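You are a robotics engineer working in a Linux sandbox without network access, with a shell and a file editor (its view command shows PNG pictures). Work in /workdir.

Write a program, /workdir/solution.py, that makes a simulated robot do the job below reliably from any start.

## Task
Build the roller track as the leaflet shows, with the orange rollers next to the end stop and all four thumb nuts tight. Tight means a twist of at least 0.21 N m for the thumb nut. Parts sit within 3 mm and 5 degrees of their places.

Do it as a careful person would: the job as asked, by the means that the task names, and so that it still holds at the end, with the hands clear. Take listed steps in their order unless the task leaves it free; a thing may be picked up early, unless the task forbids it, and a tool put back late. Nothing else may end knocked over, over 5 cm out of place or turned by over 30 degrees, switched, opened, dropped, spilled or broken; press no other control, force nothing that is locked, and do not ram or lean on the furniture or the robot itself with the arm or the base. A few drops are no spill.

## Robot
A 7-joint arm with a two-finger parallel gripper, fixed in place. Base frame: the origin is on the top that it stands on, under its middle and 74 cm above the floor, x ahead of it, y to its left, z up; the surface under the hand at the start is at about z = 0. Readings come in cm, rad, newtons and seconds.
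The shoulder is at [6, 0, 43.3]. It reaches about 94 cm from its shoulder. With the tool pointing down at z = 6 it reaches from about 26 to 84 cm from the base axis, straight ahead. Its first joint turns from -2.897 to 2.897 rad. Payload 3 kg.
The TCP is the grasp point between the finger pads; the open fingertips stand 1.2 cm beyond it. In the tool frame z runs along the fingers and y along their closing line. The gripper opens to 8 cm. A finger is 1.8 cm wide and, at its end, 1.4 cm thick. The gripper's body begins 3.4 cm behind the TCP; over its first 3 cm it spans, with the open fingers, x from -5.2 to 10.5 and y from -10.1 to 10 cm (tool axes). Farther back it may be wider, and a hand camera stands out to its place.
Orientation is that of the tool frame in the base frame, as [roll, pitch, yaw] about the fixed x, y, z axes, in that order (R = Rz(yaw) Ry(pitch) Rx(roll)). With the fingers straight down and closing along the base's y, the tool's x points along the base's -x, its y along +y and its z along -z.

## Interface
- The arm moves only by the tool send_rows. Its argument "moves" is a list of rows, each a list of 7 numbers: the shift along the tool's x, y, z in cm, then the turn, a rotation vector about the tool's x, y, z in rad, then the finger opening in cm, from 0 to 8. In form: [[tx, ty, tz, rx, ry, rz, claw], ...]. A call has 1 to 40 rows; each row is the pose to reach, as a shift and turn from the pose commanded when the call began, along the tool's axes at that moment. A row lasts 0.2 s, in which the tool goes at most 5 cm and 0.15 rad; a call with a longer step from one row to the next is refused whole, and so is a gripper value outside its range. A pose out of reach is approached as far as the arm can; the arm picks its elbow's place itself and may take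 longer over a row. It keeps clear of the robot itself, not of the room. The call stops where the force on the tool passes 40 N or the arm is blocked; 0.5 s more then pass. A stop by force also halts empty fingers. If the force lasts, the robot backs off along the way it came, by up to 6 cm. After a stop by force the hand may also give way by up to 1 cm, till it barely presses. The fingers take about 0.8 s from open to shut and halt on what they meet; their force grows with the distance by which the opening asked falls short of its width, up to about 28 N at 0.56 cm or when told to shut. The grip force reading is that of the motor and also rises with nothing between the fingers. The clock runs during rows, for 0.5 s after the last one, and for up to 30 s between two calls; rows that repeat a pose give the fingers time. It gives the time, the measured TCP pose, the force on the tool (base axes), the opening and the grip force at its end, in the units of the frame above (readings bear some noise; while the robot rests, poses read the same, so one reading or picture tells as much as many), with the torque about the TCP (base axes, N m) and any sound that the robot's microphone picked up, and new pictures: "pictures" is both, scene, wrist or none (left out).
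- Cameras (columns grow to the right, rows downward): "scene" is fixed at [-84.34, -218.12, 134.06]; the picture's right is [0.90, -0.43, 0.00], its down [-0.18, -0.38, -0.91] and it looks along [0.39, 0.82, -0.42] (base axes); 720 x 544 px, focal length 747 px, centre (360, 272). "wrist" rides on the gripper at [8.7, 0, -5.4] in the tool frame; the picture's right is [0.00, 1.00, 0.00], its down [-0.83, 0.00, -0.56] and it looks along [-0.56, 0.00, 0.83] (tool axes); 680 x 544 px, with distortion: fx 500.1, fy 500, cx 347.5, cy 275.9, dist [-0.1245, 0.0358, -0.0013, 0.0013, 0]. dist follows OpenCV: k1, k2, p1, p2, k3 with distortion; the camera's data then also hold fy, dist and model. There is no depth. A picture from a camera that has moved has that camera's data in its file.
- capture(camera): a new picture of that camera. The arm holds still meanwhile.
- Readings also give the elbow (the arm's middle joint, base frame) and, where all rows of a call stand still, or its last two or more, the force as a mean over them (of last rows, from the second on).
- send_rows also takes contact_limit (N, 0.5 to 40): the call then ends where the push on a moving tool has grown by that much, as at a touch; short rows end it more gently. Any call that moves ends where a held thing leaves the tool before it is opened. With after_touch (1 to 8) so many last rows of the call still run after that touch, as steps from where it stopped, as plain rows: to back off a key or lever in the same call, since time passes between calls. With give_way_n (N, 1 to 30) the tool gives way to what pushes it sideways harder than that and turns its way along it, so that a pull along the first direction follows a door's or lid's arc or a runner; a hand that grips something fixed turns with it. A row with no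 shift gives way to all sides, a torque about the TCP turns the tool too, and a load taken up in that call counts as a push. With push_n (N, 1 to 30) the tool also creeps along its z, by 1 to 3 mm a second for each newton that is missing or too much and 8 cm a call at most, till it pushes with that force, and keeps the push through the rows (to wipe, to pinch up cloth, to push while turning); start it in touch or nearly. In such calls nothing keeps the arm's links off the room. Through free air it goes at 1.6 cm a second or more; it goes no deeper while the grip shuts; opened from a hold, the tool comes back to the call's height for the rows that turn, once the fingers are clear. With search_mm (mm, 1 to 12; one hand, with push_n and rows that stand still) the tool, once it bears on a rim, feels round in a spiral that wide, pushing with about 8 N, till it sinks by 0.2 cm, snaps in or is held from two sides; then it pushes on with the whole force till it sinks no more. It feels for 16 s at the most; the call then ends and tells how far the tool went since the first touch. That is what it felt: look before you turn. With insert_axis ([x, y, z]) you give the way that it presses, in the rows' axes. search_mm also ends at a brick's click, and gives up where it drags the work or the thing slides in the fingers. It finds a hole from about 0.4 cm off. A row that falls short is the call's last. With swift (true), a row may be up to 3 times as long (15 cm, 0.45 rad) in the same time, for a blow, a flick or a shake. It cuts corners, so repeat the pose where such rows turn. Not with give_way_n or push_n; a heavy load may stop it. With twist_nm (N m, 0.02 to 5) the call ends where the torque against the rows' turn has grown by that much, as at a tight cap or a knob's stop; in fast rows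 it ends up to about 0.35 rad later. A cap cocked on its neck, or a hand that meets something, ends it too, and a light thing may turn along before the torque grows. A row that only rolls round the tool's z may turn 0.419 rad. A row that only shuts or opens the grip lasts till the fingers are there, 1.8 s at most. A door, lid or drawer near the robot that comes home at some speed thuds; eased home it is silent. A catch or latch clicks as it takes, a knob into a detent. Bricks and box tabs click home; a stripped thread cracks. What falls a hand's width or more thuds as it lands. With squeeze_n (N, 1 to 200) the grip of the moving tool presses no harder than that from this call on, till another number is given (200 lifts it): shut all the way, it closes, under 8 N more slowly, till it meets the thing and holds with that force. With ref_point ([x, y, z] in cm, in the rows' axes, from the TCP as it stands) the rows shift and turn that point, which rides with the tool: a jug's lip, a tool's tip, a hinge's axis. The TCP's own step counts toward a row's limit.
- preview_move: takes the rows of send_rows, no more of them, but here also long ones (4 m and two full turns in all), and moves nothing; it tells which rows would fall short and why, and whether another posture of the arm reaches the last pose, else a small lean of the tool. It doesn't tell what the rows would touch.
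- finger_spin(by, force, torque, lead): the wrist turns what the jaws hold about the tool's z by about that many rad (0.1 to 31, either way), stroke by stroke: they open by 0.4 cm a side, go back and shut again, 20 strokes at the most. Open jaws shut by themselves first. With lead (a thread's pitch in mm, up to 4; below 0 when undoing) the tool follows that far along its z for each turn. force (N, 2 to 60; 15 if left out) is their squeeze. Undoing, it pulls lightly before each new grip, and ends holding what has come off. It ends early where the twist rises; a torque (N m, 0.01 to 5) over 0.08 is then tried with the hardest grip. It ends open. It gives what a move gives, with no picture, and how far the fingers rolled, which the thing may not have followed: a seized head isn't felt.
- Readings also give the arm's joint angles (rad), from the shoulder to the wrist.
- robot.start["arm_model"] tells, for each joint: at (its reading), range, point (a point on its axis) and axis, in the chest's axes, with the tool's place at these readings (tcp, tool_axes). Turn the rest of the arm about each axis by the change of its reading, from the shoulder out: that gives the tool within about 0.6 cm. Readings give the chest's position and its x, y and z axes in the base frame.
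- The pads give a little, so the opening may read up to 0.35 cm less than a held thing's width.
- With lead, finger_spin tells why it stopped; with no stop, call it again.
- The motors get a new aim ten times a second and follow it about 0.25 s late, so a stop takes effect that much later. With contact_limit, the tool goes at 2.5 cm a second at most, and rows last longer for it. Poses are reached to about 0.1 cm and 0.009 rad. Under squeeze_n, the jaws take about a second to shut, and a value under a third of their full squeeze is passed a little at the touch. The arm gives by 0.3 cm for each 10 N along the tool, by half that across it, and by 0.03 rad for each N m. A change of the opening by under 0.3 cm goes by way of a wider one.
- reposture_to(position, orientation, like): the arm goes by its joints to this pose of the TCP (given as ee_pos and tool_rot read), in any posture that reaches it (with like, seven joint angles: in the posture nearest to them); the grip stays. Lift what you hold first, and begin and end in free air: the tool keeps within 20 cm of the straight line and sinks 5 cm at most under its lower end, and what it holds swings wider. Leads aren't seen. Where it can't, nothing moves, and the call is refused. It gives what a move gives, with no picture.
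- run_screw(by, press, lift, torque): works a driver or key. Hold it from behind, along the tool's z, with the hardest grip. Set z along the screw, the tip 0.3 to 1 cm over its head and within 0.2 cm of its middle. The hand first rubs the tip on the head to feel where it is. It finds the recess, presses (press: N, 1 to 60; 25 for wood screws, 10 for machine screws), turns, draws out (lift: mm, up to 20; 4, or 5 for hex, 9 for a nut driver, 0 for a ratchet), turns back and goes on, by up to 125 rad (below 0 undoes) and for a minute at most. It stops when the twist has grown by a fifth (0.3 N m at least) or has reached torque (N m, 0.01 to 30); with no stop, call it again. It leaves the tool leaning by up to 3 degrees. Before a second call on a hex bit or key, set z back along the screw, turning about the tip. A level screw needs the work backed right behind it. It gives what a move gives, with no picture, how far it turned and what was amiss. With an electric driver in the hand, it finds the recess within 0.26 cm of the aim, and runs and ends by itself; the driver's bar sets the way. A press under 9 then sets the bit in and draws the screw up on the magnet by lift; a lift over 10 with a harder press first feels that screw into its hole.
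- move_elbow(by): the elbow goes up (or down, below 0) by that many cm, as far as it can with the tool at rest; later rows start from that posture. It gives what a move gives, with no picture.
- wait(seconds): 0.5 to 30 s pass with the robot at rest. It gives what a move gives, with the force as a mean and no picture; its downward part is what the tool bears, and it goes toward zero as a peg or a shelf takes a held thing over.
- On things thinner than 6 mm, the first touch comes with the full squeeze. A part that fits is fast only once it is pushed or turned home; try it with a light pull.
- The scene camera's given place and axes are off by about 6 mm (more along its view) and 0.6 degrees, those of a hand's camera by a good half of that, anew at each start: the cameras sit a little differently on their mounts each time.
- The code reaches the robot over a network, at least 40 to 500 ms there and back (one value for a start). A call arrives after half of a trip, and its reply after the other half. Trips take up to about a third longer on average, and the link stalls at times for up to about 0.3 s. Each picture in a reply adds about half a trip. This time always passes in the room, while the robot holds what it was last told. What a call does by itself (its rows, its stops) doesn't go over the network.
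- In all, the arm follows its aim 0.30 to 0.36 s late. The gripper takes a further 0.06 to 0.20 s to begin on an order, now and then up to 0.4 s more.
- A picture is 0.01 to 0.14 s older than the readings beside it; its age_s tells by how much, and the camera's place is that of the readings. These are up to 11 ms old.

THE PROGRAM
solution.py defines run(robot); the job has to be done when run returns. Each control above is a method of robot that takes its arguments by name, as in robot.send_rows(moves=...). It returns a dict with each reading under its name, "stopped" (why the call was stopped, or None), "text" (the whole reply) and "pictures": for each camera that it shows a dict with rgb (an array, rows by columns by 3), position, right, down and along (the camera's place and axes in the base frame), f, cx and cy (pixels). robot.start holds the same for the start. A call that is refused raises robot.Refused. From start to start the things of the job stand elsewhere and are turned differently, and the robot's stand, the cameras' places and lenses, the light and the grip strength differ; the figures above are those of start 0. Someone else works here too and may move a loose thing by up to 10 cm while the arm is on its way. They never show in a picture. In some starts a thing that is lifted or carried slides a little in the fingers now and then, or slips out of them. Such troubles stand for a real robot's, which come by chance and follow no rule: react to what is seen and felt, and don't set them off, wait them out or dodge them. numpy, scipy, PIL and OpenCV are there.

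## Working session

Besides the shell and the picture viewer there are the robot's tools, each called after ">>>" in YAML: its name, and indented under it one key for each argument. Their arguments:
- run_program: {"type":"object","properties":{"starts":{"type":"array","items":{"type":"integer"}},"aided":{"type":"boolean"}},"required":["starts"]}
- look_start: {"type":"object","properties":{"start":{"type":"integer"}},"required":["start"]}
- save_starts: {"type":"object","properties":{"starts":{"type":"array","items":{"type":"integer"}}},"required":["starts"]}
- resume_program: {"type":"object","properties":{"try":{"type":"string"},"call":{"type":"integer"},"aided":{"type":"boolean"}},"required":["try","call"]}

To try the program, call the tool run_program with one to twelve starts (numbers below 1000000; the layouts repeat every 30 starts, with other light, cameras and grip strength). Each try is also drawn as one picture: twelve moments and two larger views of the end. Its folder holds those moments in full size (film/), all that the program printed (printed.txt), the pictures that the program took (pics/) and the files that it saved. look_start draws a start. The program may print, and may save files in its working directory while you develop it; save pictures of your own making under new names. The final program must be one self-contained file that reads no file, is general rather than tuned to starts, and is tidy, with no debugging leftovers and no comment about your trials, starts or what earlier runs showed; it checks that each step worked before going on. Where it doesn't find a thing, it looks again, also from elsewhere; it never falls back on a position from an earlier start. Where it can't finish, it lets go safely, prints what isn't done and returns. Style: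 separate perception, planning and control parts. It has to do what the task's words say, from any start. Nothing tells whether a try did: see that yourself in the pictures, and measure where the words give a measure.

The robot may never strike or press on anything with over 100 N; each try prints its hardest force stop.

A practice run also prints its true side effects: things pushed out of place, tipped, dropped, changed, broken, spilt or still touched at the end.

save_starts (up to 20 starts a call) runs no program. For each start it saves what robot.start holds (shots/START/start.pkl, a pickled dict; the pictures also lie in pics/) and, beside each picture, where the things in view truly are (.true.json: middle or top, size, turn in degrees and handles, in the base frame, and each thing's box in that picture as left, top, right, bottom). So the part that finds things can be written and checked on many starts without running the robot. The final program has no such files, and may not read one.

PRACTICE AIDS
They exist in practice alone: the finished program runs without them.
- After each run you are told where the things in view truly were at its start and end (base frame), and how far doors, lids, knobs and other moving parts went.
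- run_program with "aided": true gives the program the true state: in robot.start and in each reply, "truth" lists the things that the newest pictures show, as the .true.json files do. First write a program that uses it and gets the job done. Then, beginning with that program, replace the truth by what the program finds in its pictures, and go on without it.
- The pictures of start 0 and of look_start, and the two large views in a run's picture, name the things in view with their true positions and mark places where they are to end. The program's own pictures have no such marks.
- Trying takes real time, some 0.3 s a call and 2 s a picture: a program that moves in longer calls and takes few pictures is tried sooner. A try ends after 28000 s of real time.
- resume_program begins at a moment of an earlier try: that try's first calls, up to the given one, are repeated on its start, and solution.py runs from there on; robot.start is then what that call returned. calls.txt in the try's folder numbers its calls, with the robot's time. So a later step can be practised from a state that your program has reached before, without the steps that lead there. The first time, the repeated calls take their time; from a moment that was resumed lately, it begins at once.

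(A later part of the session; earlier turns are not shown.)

View /tmp/m.png

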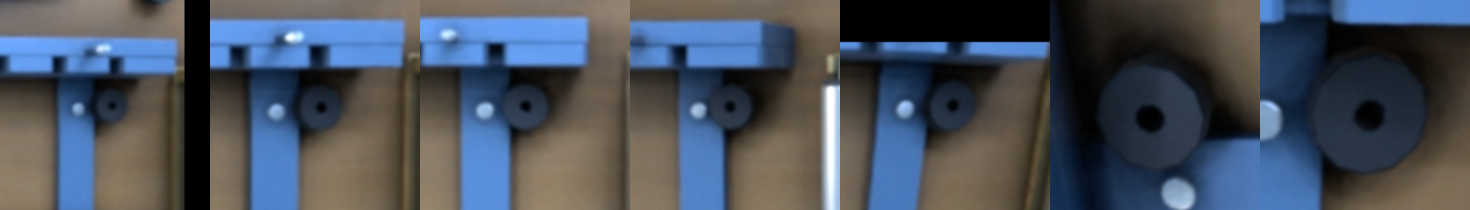

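```bash
cd /workdir; ls; wc -l src/*.py; ls dev
```

```text
dev
pics
runs
shots
solution.py
src
start0
trace.txt
   169 src/00_head.py
   236 src/10_parts.py
   263 src/20_view.py
   229 src/25_find.py
   126 src/28_bench.py
    96 src/30_kin.py
   147 src/35_route.py
   366 src/40_plan.py
   188 src/50_arm.py
   167 src/55_scout.py
   339 src/60_job.py
  2326 total
cam.py
data.py
drop.py
drop2.py
drops.py
ed.py
exp_kin.py
f1.py
f2.py
heldset.py
kin.py
layouts.pkl
layouts.py
lib0.py
lib1.py
lib2.py
meas.py
mk.sh
mont.py
plantest.py
replay.py
slips.py
stuck.py
survey_run.py
tight.py
tr.sh
tw.py
wrap.py
```

```bash
cd /workdir; cat src/00_head.py src/10_parts.py src/35_route.py
```

```text
"""Builds the roller track shown on the leaflet.

Order of work: seven steel rollers, two orange rollers, the end stop, the two
guide bars, the four thumb nuts.

Lengths are in cm, angles in rad, poses are 4 x 4 matrices. Once the blue frame
is found, all poses are given in track coordinates: the origin is on the table
under the frame's middle, x runs across the track away from the robot, y along
the track and z up.
"""
import copy
import itertools
from contextlib import suppress
from dataclasses import dataclass, field

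import cv2
import numpy as np
from scipy import ndimage
from scipy.spatial.transform import Rotation


class Trouble(Exception):
    """A step did not work out."""


# =============================================================================
# Geometry
# =============================================================================

def turn(x=0.0, y=0.0, z=0.0):
    """The pose that turns by this rotation vector."""
    pose = np.eye(4)
    pose[:3, :3] = cv2.Rodrigues(np.array([x, y, z], float))[0]
    return pose


def shift(x=0.0, y=0.0, z=0.0):
    pose = np.eye(4)
    pose[:3, 3] = x, y, z
    return pose


def nudge(step):
    """The pose of six numbers: a shift, then a rotation vector."""
    return shift(*step[:3]) @ turn(*step[3:])


def inverse(pose):
    result = np.eye(4)
    result[:3, :3] = pose[:3, :3].T
    result[:3, 3] = -pose[:3, :3].T @ pose[:3, 3]
    return result


def apply(pose, points):
    return np.asarray(points, float) @ pose[:3, :3].T + pose[:3, 3]


def step_between(first, second):
    """Shift and rotation vector from one pose to another, in the first one's axes."""
    relative = inverse(first) @ second
    return np.r_[relative[:3, 3], Rotation.from_matrix(relative[:3, :3]).as_rotvec()]


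def is_small(step, length, angle):
    return np.linalg.norm(step[:3]) < length and np.linalg.norm(step[3:]) < angle


def distance(first, second):
    return float(np.linalg.norm(first[:3, 3] - second[:3, 3]))


def heading(pose):
    """Direction of a pose's x axis, seen from above."""
    return float(np.arctan2(pose[1, 0], pose[0, 0]))


def level(x, y, z, yaw=0.0):
    return shift(x, y, z) @ turn(z=yaw)


def pointing_down(x, y, z, yaw):
    """Tool pose with the fingers down and the camera on the side given by yaw."""
    return level(x, y, z, yaw) @ turn(x=np.pi)


def raised(pose, height):
    return shift(z=height) @ pose


def straight_path(first, second, stride=1.5, swing=0.08):
    """Poses along the straight way between two poses, the last one included."""
    step = step_between(first, second)
    count = int(np.ceil(max(np.linalg.norm(step[:3]) / stride, np.linalg.norm(step[3:]) / swing, 1)))
    return [first @ nudge(step * k / count) for k in range(1, count + 1)]


def along(start, corners, stride=1.0):
    """Poses along the straight lines from a pose through some corners."""
    return [pose for first, second in zip([start, *corners], corners) for pose in straight_path(first, second, stride)]


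def box(centre, size, rounding=0.0):
    """A box as (pose, half sizes of its core, radius of its rounding)."""
    return shift(*centre), np.array(size, float) / 2 - rounding, rounding


def span(xs, ys, zs, rounding=0.0):
    """A box given by its extent along each axis."""
    extents = np.array([xs, ys, zs], float)
    return box(extents.mean(1), np.abs(extents[:, 1] - extents[:, 0]), rounding)


def placed(pose, boxes):
    return [(pose @ own, half, rounding) for own, half, rounding in boxes]


def corners(solid):
    pose, half, rounding = solid
    return apply(pose, np.array(list(itertools.product((-1, 1), repeat=3))) * (half + rounding))


def stacked(solids):
    return tuple(np.array(column) for column in zip(*solids))


def extents(poses, halves, roundings):
    """Half sizes of upright boxes round the given ones."""
    return np.einsum("...ab,...b->...a", np.abs(poses[..., :3, :3]), halves) + roundings[..., None]


def separation(first, second):
    """A lower bound on the distances between pairs of boxes; below zero where they overlap."""
    (first_poses, first_halves, first_roundings), (second_poses, second_halves, second_roundings) = first, second
    turns = first_poses[:, :3, :3].transpose(0, 2, 1) @ second_poses[:, :3, :3]
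    centres = np.einsum("nba,nb->na", first_poses[:, :3, :3], second_poses[:, :3, 3] - first_poses[:, :3, 3])
    there = centres
    for _ in range(4):
        here = np.clip(there, -first_halves, first_halves)
        local = np.clip(np.einsum("nba,nb->na", turns, here - centres), -second_halves, second_halves)
        there = centres + np.einsum("nab,nb->na", turns, local)
    own, other = np.broadcast_to(np.eye(3), turns.shape), turns.transpose(0, 2, 1)
    axes = np.concatenate([own, other, np.cross(own[:, :, None], other[:, None]).reshape(-1, 9, 3),
                           (there - here)[:, None]], 1)
    lengths = np.linalg.norm(axes, axis=2)
    gaps = (np.abs(np.einsum("nka,na->nk", axes, centres)) - np.einsum("nka,na->nk", np.abs(axes), first_halves)
            - np.einsum("nka,na->nk", np.abs(axes @ turns), second_halves))
    return np.where(lengths > 1e-6, gaps / (lengths + 1e-12), -np.inf).max(1) - first_roundings - second_roundings


class Space:
    """A set of obstacles."""
    HORIZON = 3.0

    def __init__(self, solids):
        self.boxes = stacked(solids)
        self.extents = extents(*self.boxes)

    def room(self, poses, solids):
        """For each pose, the clearance of solids that ride on it."""
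        own, halves, roundings = stacked(solids)
        moved = np.array(poses)[:, None] @ own
        apart = (np.abs(moved[:, :, None, :3, 3] - self.boxes[0][:, :3, 3])
                 - extents(moved, halves, roundings)[:, :, None] - self.extents)
        pose, solid, obstacle = np.nonzero(apart.max(-1) < self.HORIZON)
        result = np.full(len(moved), self.HORIZON)
        np.minimum.at(result, pose, separation((moved[pose, solid], halves[solid], roundings[solid]),
                                               [column[obstacle] for column in self.boxes]))
        return result

# =============================================================================
# The parts: their sizes, their outlines and the room they take
# =============================================================================

CUES = ("blue", "yellow", "red", "orange", "seam", "steel", "black", "light", "any")

RAIL_LENGTH, RAIL_INNER, RAIL_OUTER, RAIL_TOP = 47.0, 7.2, 9.8, 5.0
NOTCHES = 4.6 * np.arange(-4, 5)
ROLLER_SEAT = 4.25
SLOT, SLOT_FLOOR = 21.7, 2.0
STUD_ACROSS, STUD_ALONG, STUD_TOP = 8.7, 16.1, 7.8
ROLLER_RADIUS, ROLLER_BODY, ROLLER_CAPS, ROLLER_LENGTH = 1.4, 13.2, 13.96, 16.6
CAP_RADIUS = 1.35
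STOP_SIZE = (16.6, 0.6, 7.5)
BAR_SIZE = (40.0, 2.2, 1.8)
NUT_RADIUS, NUT_COLLAR, NUT_HEIGHT, NUT_HEAD, THREAD_PITCH = 1.4, 0.8, 1.6, 1.1, 0.1
LEAFLET_WIDTH, LEAFLET_HEIGHT, LEAFLET_RUN, LEAFLET_DEPTH = 42.0, 26.5, 15.3, 19.6

UP = np.array([0.0, 0.0, 1.0])
NOTHING = np.zeros(3)


def edge(start, end, outward, faces, cue, spacing):
    """Samples along an edge; they show where just one of the two faces is in sight.

    Each sample is a row: point, tangent, outward direction, the faces' normals, cue, rounding.
    """
    length = np.linalg.norm(end - start)
    count = max(1, round(length / spacing))
    return [[*(start + (end - start) * (k + 0.5) / count), *((end - start) / length),
             *outward, *faces[0], *faces[1], CUES.index(cue), 0.0] for k in range(count)]


def polygon_sides(points, height):
    """Start, end and outward normal of each side of a counter-clockwise polygon."""
    points = np.c_[points, np.full(len(points), height)]
    for start, end in zip(points, np.roll(points, -1, 0)):
        normal = np.cross(end - start, UP)
        yield start, end, normal / np.linalg.norm(normal)


def prism_outline(points, low, high, cue, spacing, bottom=True):
    sides = list(polygon_sides(points, low))
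    rise, rows = UP * (high - low), []
    for (start, end, normal), (_, _, before) in zip(sides, sides[-1:] + sides):
        rows += edge(start + rise, end + rise, normal + UP, (normal, UP), cue, spacing)
        rows += edge(start, start + rise, normal + before, (normal, before), cue, spacing / 2)
        if bottom:
            rows += edge(start, end, normal - UP, (normal, -UP), cue, spacing)
    return np.array(rows)


def rim_outline(points, height, cue, spacing, hole=False):
    """The border of an upward face, or of a hole in it."""
    return np.array([row for start, end, normal in polygon_sides(points, height)
                     for row in edge(start, end, -normal if hole else normal, (UP, NOTHING), cue, spacing)])


def moved_outline(pose, outline):
    result = outline.copy()
    result[:, :15] = (outline[:, :15].reshape(-1, 3) @ pose[:3, :3].T).reshape(-1, 15)
    result[:, :3] += pose[:3, 3]
    return result


def circle(radius, count=24, x=0.0):
    angles = 2 * np.pi * np.arange(count) / count
    return np.c_[x + radius * np.cos(angles), radius * np.sin(angles)]


def rectangle(length, width):
    return np.array([[1, -1], [1, 1], [-1, 1], [-1, -1]]) * [length / 2, width / 2]


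def box_outline(solid, cue, spacing):
    pose, half, rounding = solid
    outline = prism_outline(rectangle(*(2 * half[:2])), -half[2], half[2], cue, spacing)
    outline[:, 16] = rounding
    return moved_outline(pose, outline)


@dataclass(frozen=True, eq=False)
class Kind:
    """A kind of part, as it lies: its origin is its middle, and the fingers take it across its width, along y."""
    name: str
    outline: np.ndarray
    solids: list
    width: float = 0.0
    height: float = 0.0
    symmetry: int = 2
    fallen_from: "Kind" = None

    @property
    def upright(self):
        return self.fallen_from or self

    def fallen(self, attitude, width, height, symmetry):
        """This kind as it lies when it has fallen over."""
        return Kind(self.name, moved_outline(attitude, self.outline), placed(attitude, self.solids), width, height, symmetry, self)

    def from_close_by(self, origin=np.eye(4)):
        """This kind with its own axes at the given pose, and with any contrast taken for a grey edge."""
        outline = moved_outline(origin, self.outline)
        outline[outline[:, 15] >= CUES.index("steel"), 15] = CUES.index("any")
        return Kind(self.name, outline, placed(origin, self.solids))


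@dataclass(eq=False)
class Thing:
    kind: Kind
    pose: np.ndarray
    support: float = 1.0

    @property
    def solids(self):
        return placed(self.pose, self.kind.solids)

    @property
    def place(self):
        return self.pose[:3, 3]

    def meets(self, other):
        """Whether this thing reaches so far into the other one that both cannot be real."""
        return Space(other.solids).room([self.pose], self.kind.solids)[0] < -0.28 * min(self.kind.width, self.kind.height)


def frame_kind():
    def rails(top):
        return [span((side * RAIL_INNER, side * RAIL_OUTER), (-RAIL_LENGTH / 2, RAIL_LENGTH / 2), (0, top))
                for side in (-1, 1)]

    bevel = 0.08
    ties = [span((-RAIL_INNER, RAIL_INNER), (side * 16, side * 19), (0, 0.55)) for side in (-1, 1)]
    outline = np.vstack([box_outline(solid, "blue", 0.7) for solid in rails(RAIL_TOP - bevel) + ties])
    return Kind("frame", outline, rails(RAIL_TOP) + ties)


def roller_kind(name, cue):
    """Each half of a roller shows the flanks of its body, a black cap, and the seam between them."""
    sides = list(polygon_sides(circle(ROLLER_RADIUS, 36), 0.0))
    body = UP * ROLLER_BODY / 2
    rows = list(prism_outline(circle(CAP_RADIUS, 36), ROLLER_BODY / 2, ROLLER_CAPS / 2, "black", 0.2, bottom=False))
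    for (start, end, normal), (_, _, before) in zip(sides, sides[-1:] + sides):
        rows += edge(start, start + 0.95 * body, normal + before, (normal, before), cue, 0.5)
        rows += edge(start + body, end + body, -UP, (normal, NOTHING), "seam", 0.25)
    outline = [moved_outline(turn(y=side * np.pi / 2), np.array(rows)) for side in (-1, 1)]
    # The solid is a little slim, as a finger may brush a roller in its cradle.
    solids = [box(NOTHING, (ROLLER_CAPS + 1.2, 2.4, 2 * ROLLER_RADIUS), 1.15), box(NOTHING, (ROLLER_LENGTH, 0.8, 0.8), 0.3)]
    return Kind(name, np.vstack(outline), solids, 2 * ROLLER_RADIUS, 2 * ROLLER_RADIUS)


def bar_kind():
    solid = box(NOTHING, BAR_SIZE, 0.07)
    holes = [rim_outline(circle(0.42, 20, side * STUD_ALONG), BAR_SIZE[2] / 2, "light", 1.0, hole=True)
             for side in (-1, 1)]
    return Kind("guide bar", np.vstack([box_outline(solid, "yellow", 0.4), *holes]), [solid], *BAR_SIZE[1:])


def nut_kind():
    """The outline is that of a skin drawn over the head and the narrow collar under it."""
    top, neck = NUT_HEIGHT / 2, NUT_HEIGHT / 2 - NUT_HEAD
    head = circle(NUT_RADIUS - 0.03)
    outline = [prism_outline(head, neck, top, "black", 0.4, bottom=False),
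               rim_outline(circle(0.35, 16), top, "light", 1.0, hole=True)]
    for (start, end, normal), collar in zip(polygon_sides(head, neck), polygon_sides(circle(NUT_COLLAR), -top)):
        slope = (normal * (neck + top) - UP * (NUT_RADIUS - NUT_COLLAR)) / np.hypot(neck + top, NUT_RADIUS - NUT_COLLAR)
        outline += [edge(start, end, normal + slope, (normal, slope), "black", 0.4),
                    edge(*collar[:2], slope - UP, (slope, -UP), "black", 0.4)]
    solid = box(NOTHING, (2 * NUT_RADIUS, 2 * NUT_RADIUS, NUT_HEIGHT), 0.7)
    return Kind("thumb nut", np.vstack(outline), [solid], 2 * NUT_RADIUS - 0.1, NUT_HEIGHT, 12)


def leaflet_kind():
    """The leaflet's origin is the middle of its front foot; its face leans back along x.

    Its two sides make the outline, as the foot lies in the frame's shadow.
    """
    slant = np.hypot(LEAFLET_HEIGHT, LEAFLET_RUN)
    face = shift(LEAFLET_RUN / 2, 0, LEAFLET_HEIGHT / 2) @ turn(y=-np.arctan2(LEAFLET_HEIGHT, LEAFLET_RUN))
    border = rim_outline(rectangle(0.9 * slant, LEAFLET_WIDTH), 0.0, "steel", 0.5)
    outline = moved_outline(face, border[np.abs(border[:, 7]) > 0.5])
    solids = [*placed(face, [span((-slant / 2, slant / 2), (-LEAFLET_WIDTH / 2, LEAFLET_WIDTH / 2), (-4, 0))]),
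              span((0.4 * LEAFLET_RUN, LEAFLET_RUN), (-LEAFLET_WIDTH / 2, LEAFLET_WIDTH / 2), (0, 0.35 * LEAFLET_HEIGHT)),
              span((LEAFLET_RUN, LEAFLET_DEPTH), (-LEAFLET_WIDTH / 2, LEAFLET_WIDTH / 2), (0, LEAFLET_HEIGHT - 2))]
    return Kind("leaflet", outline, solids)


FRAME, BAR, NUT, LEAFLET = frame_kind(), bar_kind(), nut_kind(), leaflet_kind()
STEEL_ROLLER, ORANGE_ROLLER = roller_kind("steel roller", "steel"), roller_kind("orange roller", "orange")
STOP = Kind("end stop", box_outline(box(NOTHING, STOP_SIZE, 0.14), "red", 0.25), [box(NOTHING, STOP_SIZE)], *STOP_SIZE[1:])
ROLLERS = (STEEL_ROLLER, ORANGE_ROLLER)
PARTS = (*ROLLERS, STOP, BAR, NUT)

NUT_ASLANT = NUT.fallen(turn(y=0.73), NUT.width, 2.2, 1)
NUT_ON_EDGE = NUT.fallen(turn(y=np.pi / 2), NUT.width, NUT.width, 1)
NUT_ON_HEAD = NUT.fallen(turn(y=np.pi), NUT.width, NUT.height, 2)
FLAT_STOP = STOP.fallen(turn(x=np.pi / 2), STOP.height, STOP.width, 2)
UPENDED_STOP = STOP.fallen(turn(y=np.pi / 2), STOP.width, STOP_SIZE[0], 2)

STUDS = [box((x, y, (RAIL_TOP + STUD_TOP) / 2), (0.6, 0.6, STUD_TOP - RAIL_TOP), 0.25)
         for x in (-STUD_ACROSS, STUD_ACROSS) for y in (-STUD_ALONG, STUD_ALONG)]

# What a roller and the stop are delivered in, relative to the table under their middle.
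CRADLE = [span((-8.6, 8.6), (-2.2, 2.2), (0, 0.5)), *[span((side * 7.2, side * 8.6), (-2.2, 2.2), (0, 2.9)) for side in (-1, 1)]]
HOLDER = [span((-5.7, 5.7), (-1.8, 1.8), (0, 3.0))]

# The robot's own shape: the stand in base axes, the hand in tool axes.
STAND = [span((-30, 14.7), (-13, 21.6), (7, 10)), box((0, 0, 0), (22, 22, 28), 10.0),
         span((-15, 15.8), (-11, 11), (10, 50), 8.0)]
PALM = [span((-2.0, 2.0), (-10.15, 10.15), (-3.4, -12.6)), span((-2.5, 2.5), (-10.15, 10.15), (-4.2, -12.6)),
        span((-3.2, 3.2), (-10.15, 10.15), (-6.0, -12.6)), span((-5.2, 0), (-2.6, 2.6), (-4.4, -9.0)),
        span((3, 10.6), (-2.0, 2.0), (-5.0, -10.5)), span((-6.0, 6.0), (-6.0, 6.0), (-9, -29), 4.0)]
FINGERTIP = 1.2


def fingers(opening):
    return [solid for side in (-1, 1) for solid in (
        span((-0.9, 0.9), (side * opening / 2, side * (opening / 2 + 1.4)), (-0.7, FINGERTIP), 0.1),
        span((-1.0, 1.0), (side * (opening / 2 + 0.3), side * (opening / 2 + 1.9)), (-1.6, -0.7), 0.4),
        span((-1.05, 1.05), (side * opening / 2, side * (opening / 2 + 2.7)), (-3.4, -1.5), 0.4))]


def hand(opening):
    return PALM + fingers(opening)


def in_hand(tool, pose):
    """A part's pose in the tool's axes once the pads have centred it and squared it up."""
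    held = inverse(tool) @ pose
    across = np.array([0.0, np.copysign(1.0, held[1, 1]), 0.0])
    up = held[:3, 2] * [1, 0, 1]
    up /= np.linalg.norm(up)
    held[:3, :3] = np.c_[np.cross(across, up), across, up]
    held[1, 3] = 0.0
    return held
# =============================================================================
# Planning: ways that keep clear of things
# =============================================================================

TIGHT, ROOMY, WIDE = 0.08, 0.7, 2.2  # clearances: beside a part, on a straight way, on a swing of the joints


def is_direct(tools):
    """Whether a swing keeps near to the straight line between its ends, with the fingers downwards."""
    places = tools[:, :3, 3]
    return (np.linalg.norm(places - np.linspace(places[0], places[-1], len(places)), axis=1).max() < 11
            and places[:, 2].min() > places[[0, -1], 2].min() - 3
            and tools[:, 2, 2].max() < tools[[0, -1], 2, 2].max() + 0.15)


@dataclass
class Leg:
    """A straight move to a pose or, with a posture, a swing of the joints."""
    pose: np.ndarray
    posture: np.ndarray = None


@dataclass
class Route:
    legs: list
    joints: np.ndarray


class Router:
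    """Plans moves of the tool, with the solids that ride on it, among obstacles."""

    def __init__(self, kinematics, space, solids, out_of_reach):
        self.kinematics, self.space, self.solids, self.out_of_reach = kinematics, space, solids, out_of_reach

    def shuns(self, poses):
        """Whether one of the poses is close to one that the arm has failed to reach."""
        return any(is_small(step_between(pose, other), 2.5, 0.1) for pose in poses for other in self.out_of_reach)

    def clear(self, start, corners, margin):
        return self.space.room(along(start, corners), self.solids).min() >= margin

    def can_leave(self, start, corners):
        """Whether a way out keeps clear or, from a place that is too tight already, gets no tighter."""
        return self.clear(start, corners, min(TIGHT, self.space.room([start], self.solids)[0] - 0.02))

    def arm_clear(self, postures):
        """Whether the forearm, which bulges to one side of the wrist, keeps clear; it is taken as a few balls."""
        _, points, axes = self.kinematics.forward(postures[::-2])
        balls = [shift(*(share * elbow + (1 - share) * wrist + bulge * axis))
                 for elbow, wrist, axis in zip(points[:, 3], points[:, 5], axes[:, 5])
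                 for share, bulge in ((0.0, 0.0), (0.0, 6.5), (0.25, 5.0), (0.5, 0.0))]
        return self.space.room(balls, [box(NOTHING, (14, 14, 14), 7.0)]).min() > 0

    def follow(self, joints, start, corners):
        """The posture after straight moves through some corners, or None if the arm cannot make them."""
        if not corners:
            return joints
        postures = None if self.shuns(corners) else self.kinematics.follow(joints, along(start, corners, 2.5))
        return postures[-1] if postures is not None and self.arm_clear(postures) else None

    def routes(self, joints, start, goal, then=()):
        """Routes to the goal that leave the arm able to go on through the corners in then, the best first."""
        postures = self.kinematics.postures(goal, joints)
        postures = [posture for posture in postures if self.follow(posture, goal, then) is not None]
        if not postures or self.shuns([goal]) or self.space.room([goal], self.solids)[0] < TIGHT:
            return
        plain = self._plain(joints, start, goal, then)
        if plain and (self.kinematics.is_tidy(plain.joints) or np.abs(plain.joints - joints).max() < 0.3):
            yield plain
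            plain = None
        leaving = list(itertools.islice(self._ways_out(joints, start), 2))
        yield from filter(None, (self._steered(leaving, posture, goal) for posture in postures[:4]))
        if plain:
            yield plain

    def route(self, *ends):
        return next(self.routes(*ends), None)

    def _ways(self, start, goal, margin):
        """Lists of corners: up, across, and down again; each way is taken as low as it can be."""
        if self.clear(start, [goal], margin if distance(start, goal) > 2 else TIGHT):
            yield [goal]
        step = step_between(start, goal)
        angle = np.linalg.norm(step[3:])
        half_turns = [start @ turn(*step[3:] / 2) @ turn(z=extra) for extra in (0, np.pi)[:1 + (abs(step[5]) > 0.4)]]
        middle = (start[:3, 3] + goal[:3, 3]) / 2
        for via_x, via in itertools.product((middle[0], 0.0), half_turns):
            for height in max(start[2, 3], goal[2, 3]) + np.array([0, 1, 2, 3.5, 5, 7, 10, 14, 20, 28]):
                first, last = (raised(pose, height - pose[2, 3]) for pose in (start, goal))
                across = [shift(*([via_x, middle[1], height] - via[:3, 3])) @ via, last]
                if via_x == middle[0] and via is half_turns[0] and angle < 2.8:
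                    across = [last]
                if not (self.can_leave(start, [first]) and self.clear(last, [goal], TIGHT)):
                    break
                if self.clear(first, across, margin):
                    yield [first, *across, goal]
                    break

    def _plain(self, joints, start, goal, then):
        """A route of straight moves, on which the arm picks its postures itself."""
        for corners in self._ways(start, goal, ROOMY):
            end = self.follow(joints, start, corners)
            if end is not None and self.follow(end, goal, then) is not None:
                return Route([Leg(corner) for corner in corners], end)
        return None

    def _ways_out(self, joints, pose):
        """Short ways from a pose into free air, each with the posture after it; a roll frees a wrist at its end."""
        ways = ((0, 0), (2, 0), (4, 0), (7, 0), (3, 0.3), (7, 0.3), (12, 0), (12, 0.4), (7, 0.8), (20, 0.4))
        rolls = (0, -0.6, 0.6) if self.kinematics.slack(joints) < 0.08 else (0,)
        for rolled, (rise, share) in itertools.product((pose @ turn(z=roll) for roll in rolls), ways):
            last = shift(-share * pose[0, 3], -0.3 * share * pose[1, 3], rise) @ rolled
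            corners = [raised(rolled, 3), last] if share else [last]
            if self.space.room([last], self.solids)[0] > WIDE and self.can_leave(pose, corners):
                end = self.follow(joints, pose, corners)
                if end is not None:
                    yield corners, end

    def _steered(self, leaving, posture, goal):
        """A route on which the arm leaves by one of some ways and, swinging in free air, goes over to a posture."""
        arriving = itertools.islice(self._ways_out(posture, goal), 2)
        for (out, first), (back, last) in zip(itertools.cycle(leaving), arriving):
            for corners in self._ways(out[-1], back[-1], WIDE):
                swings = self._swings(first, along(out[-1], corners, 2.5)[::-3][::-1], last)
                if swings:
                    return Route([*map(Leg, out), *swings, *map(Leg, [*back[:-1], goal])], posture)
        return None

    def _swings(self, first, poses, last):
        """The fewest swings from one posture to another that stop at some of the poses on the way, or None."""
        postures, arrived = self.kinematics.solve(np.array(poses), np.linspace(first, last, len(poses) + 1)[1:], 20)
        usable = arrived & (self.kinematics.slack(postures) > 0.04)
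        stops = [Leg(pose, posture) for pose, posture in itertools.compress(zip(poses, postures), usable)
                 if not self.shuns([pose])]
        legs = [Leg(None, first)]
        while legs[-1].pose is not poses[-1]:
            reached = next((k for k in reversed(range(len(stops))) if self._can_swing(legs[-1].posture, stops[k].posture)), None)
            if reached is None:
                return None
            legs.append(stops[reached])
            stops = stops[reached + 1:]
        return legs[1:]

    def _can_swing(self, first, last):
        swing = np.linspace(first, last, 4 + int(14 * np.abs(last - first).max()))
        tools = self.kinematics.forward(swing)[0]
        return is_direct(tools) and self.space.room(tools, self.solids).min() > 0.7 * WIDE and self.arm_clear(swing)
```

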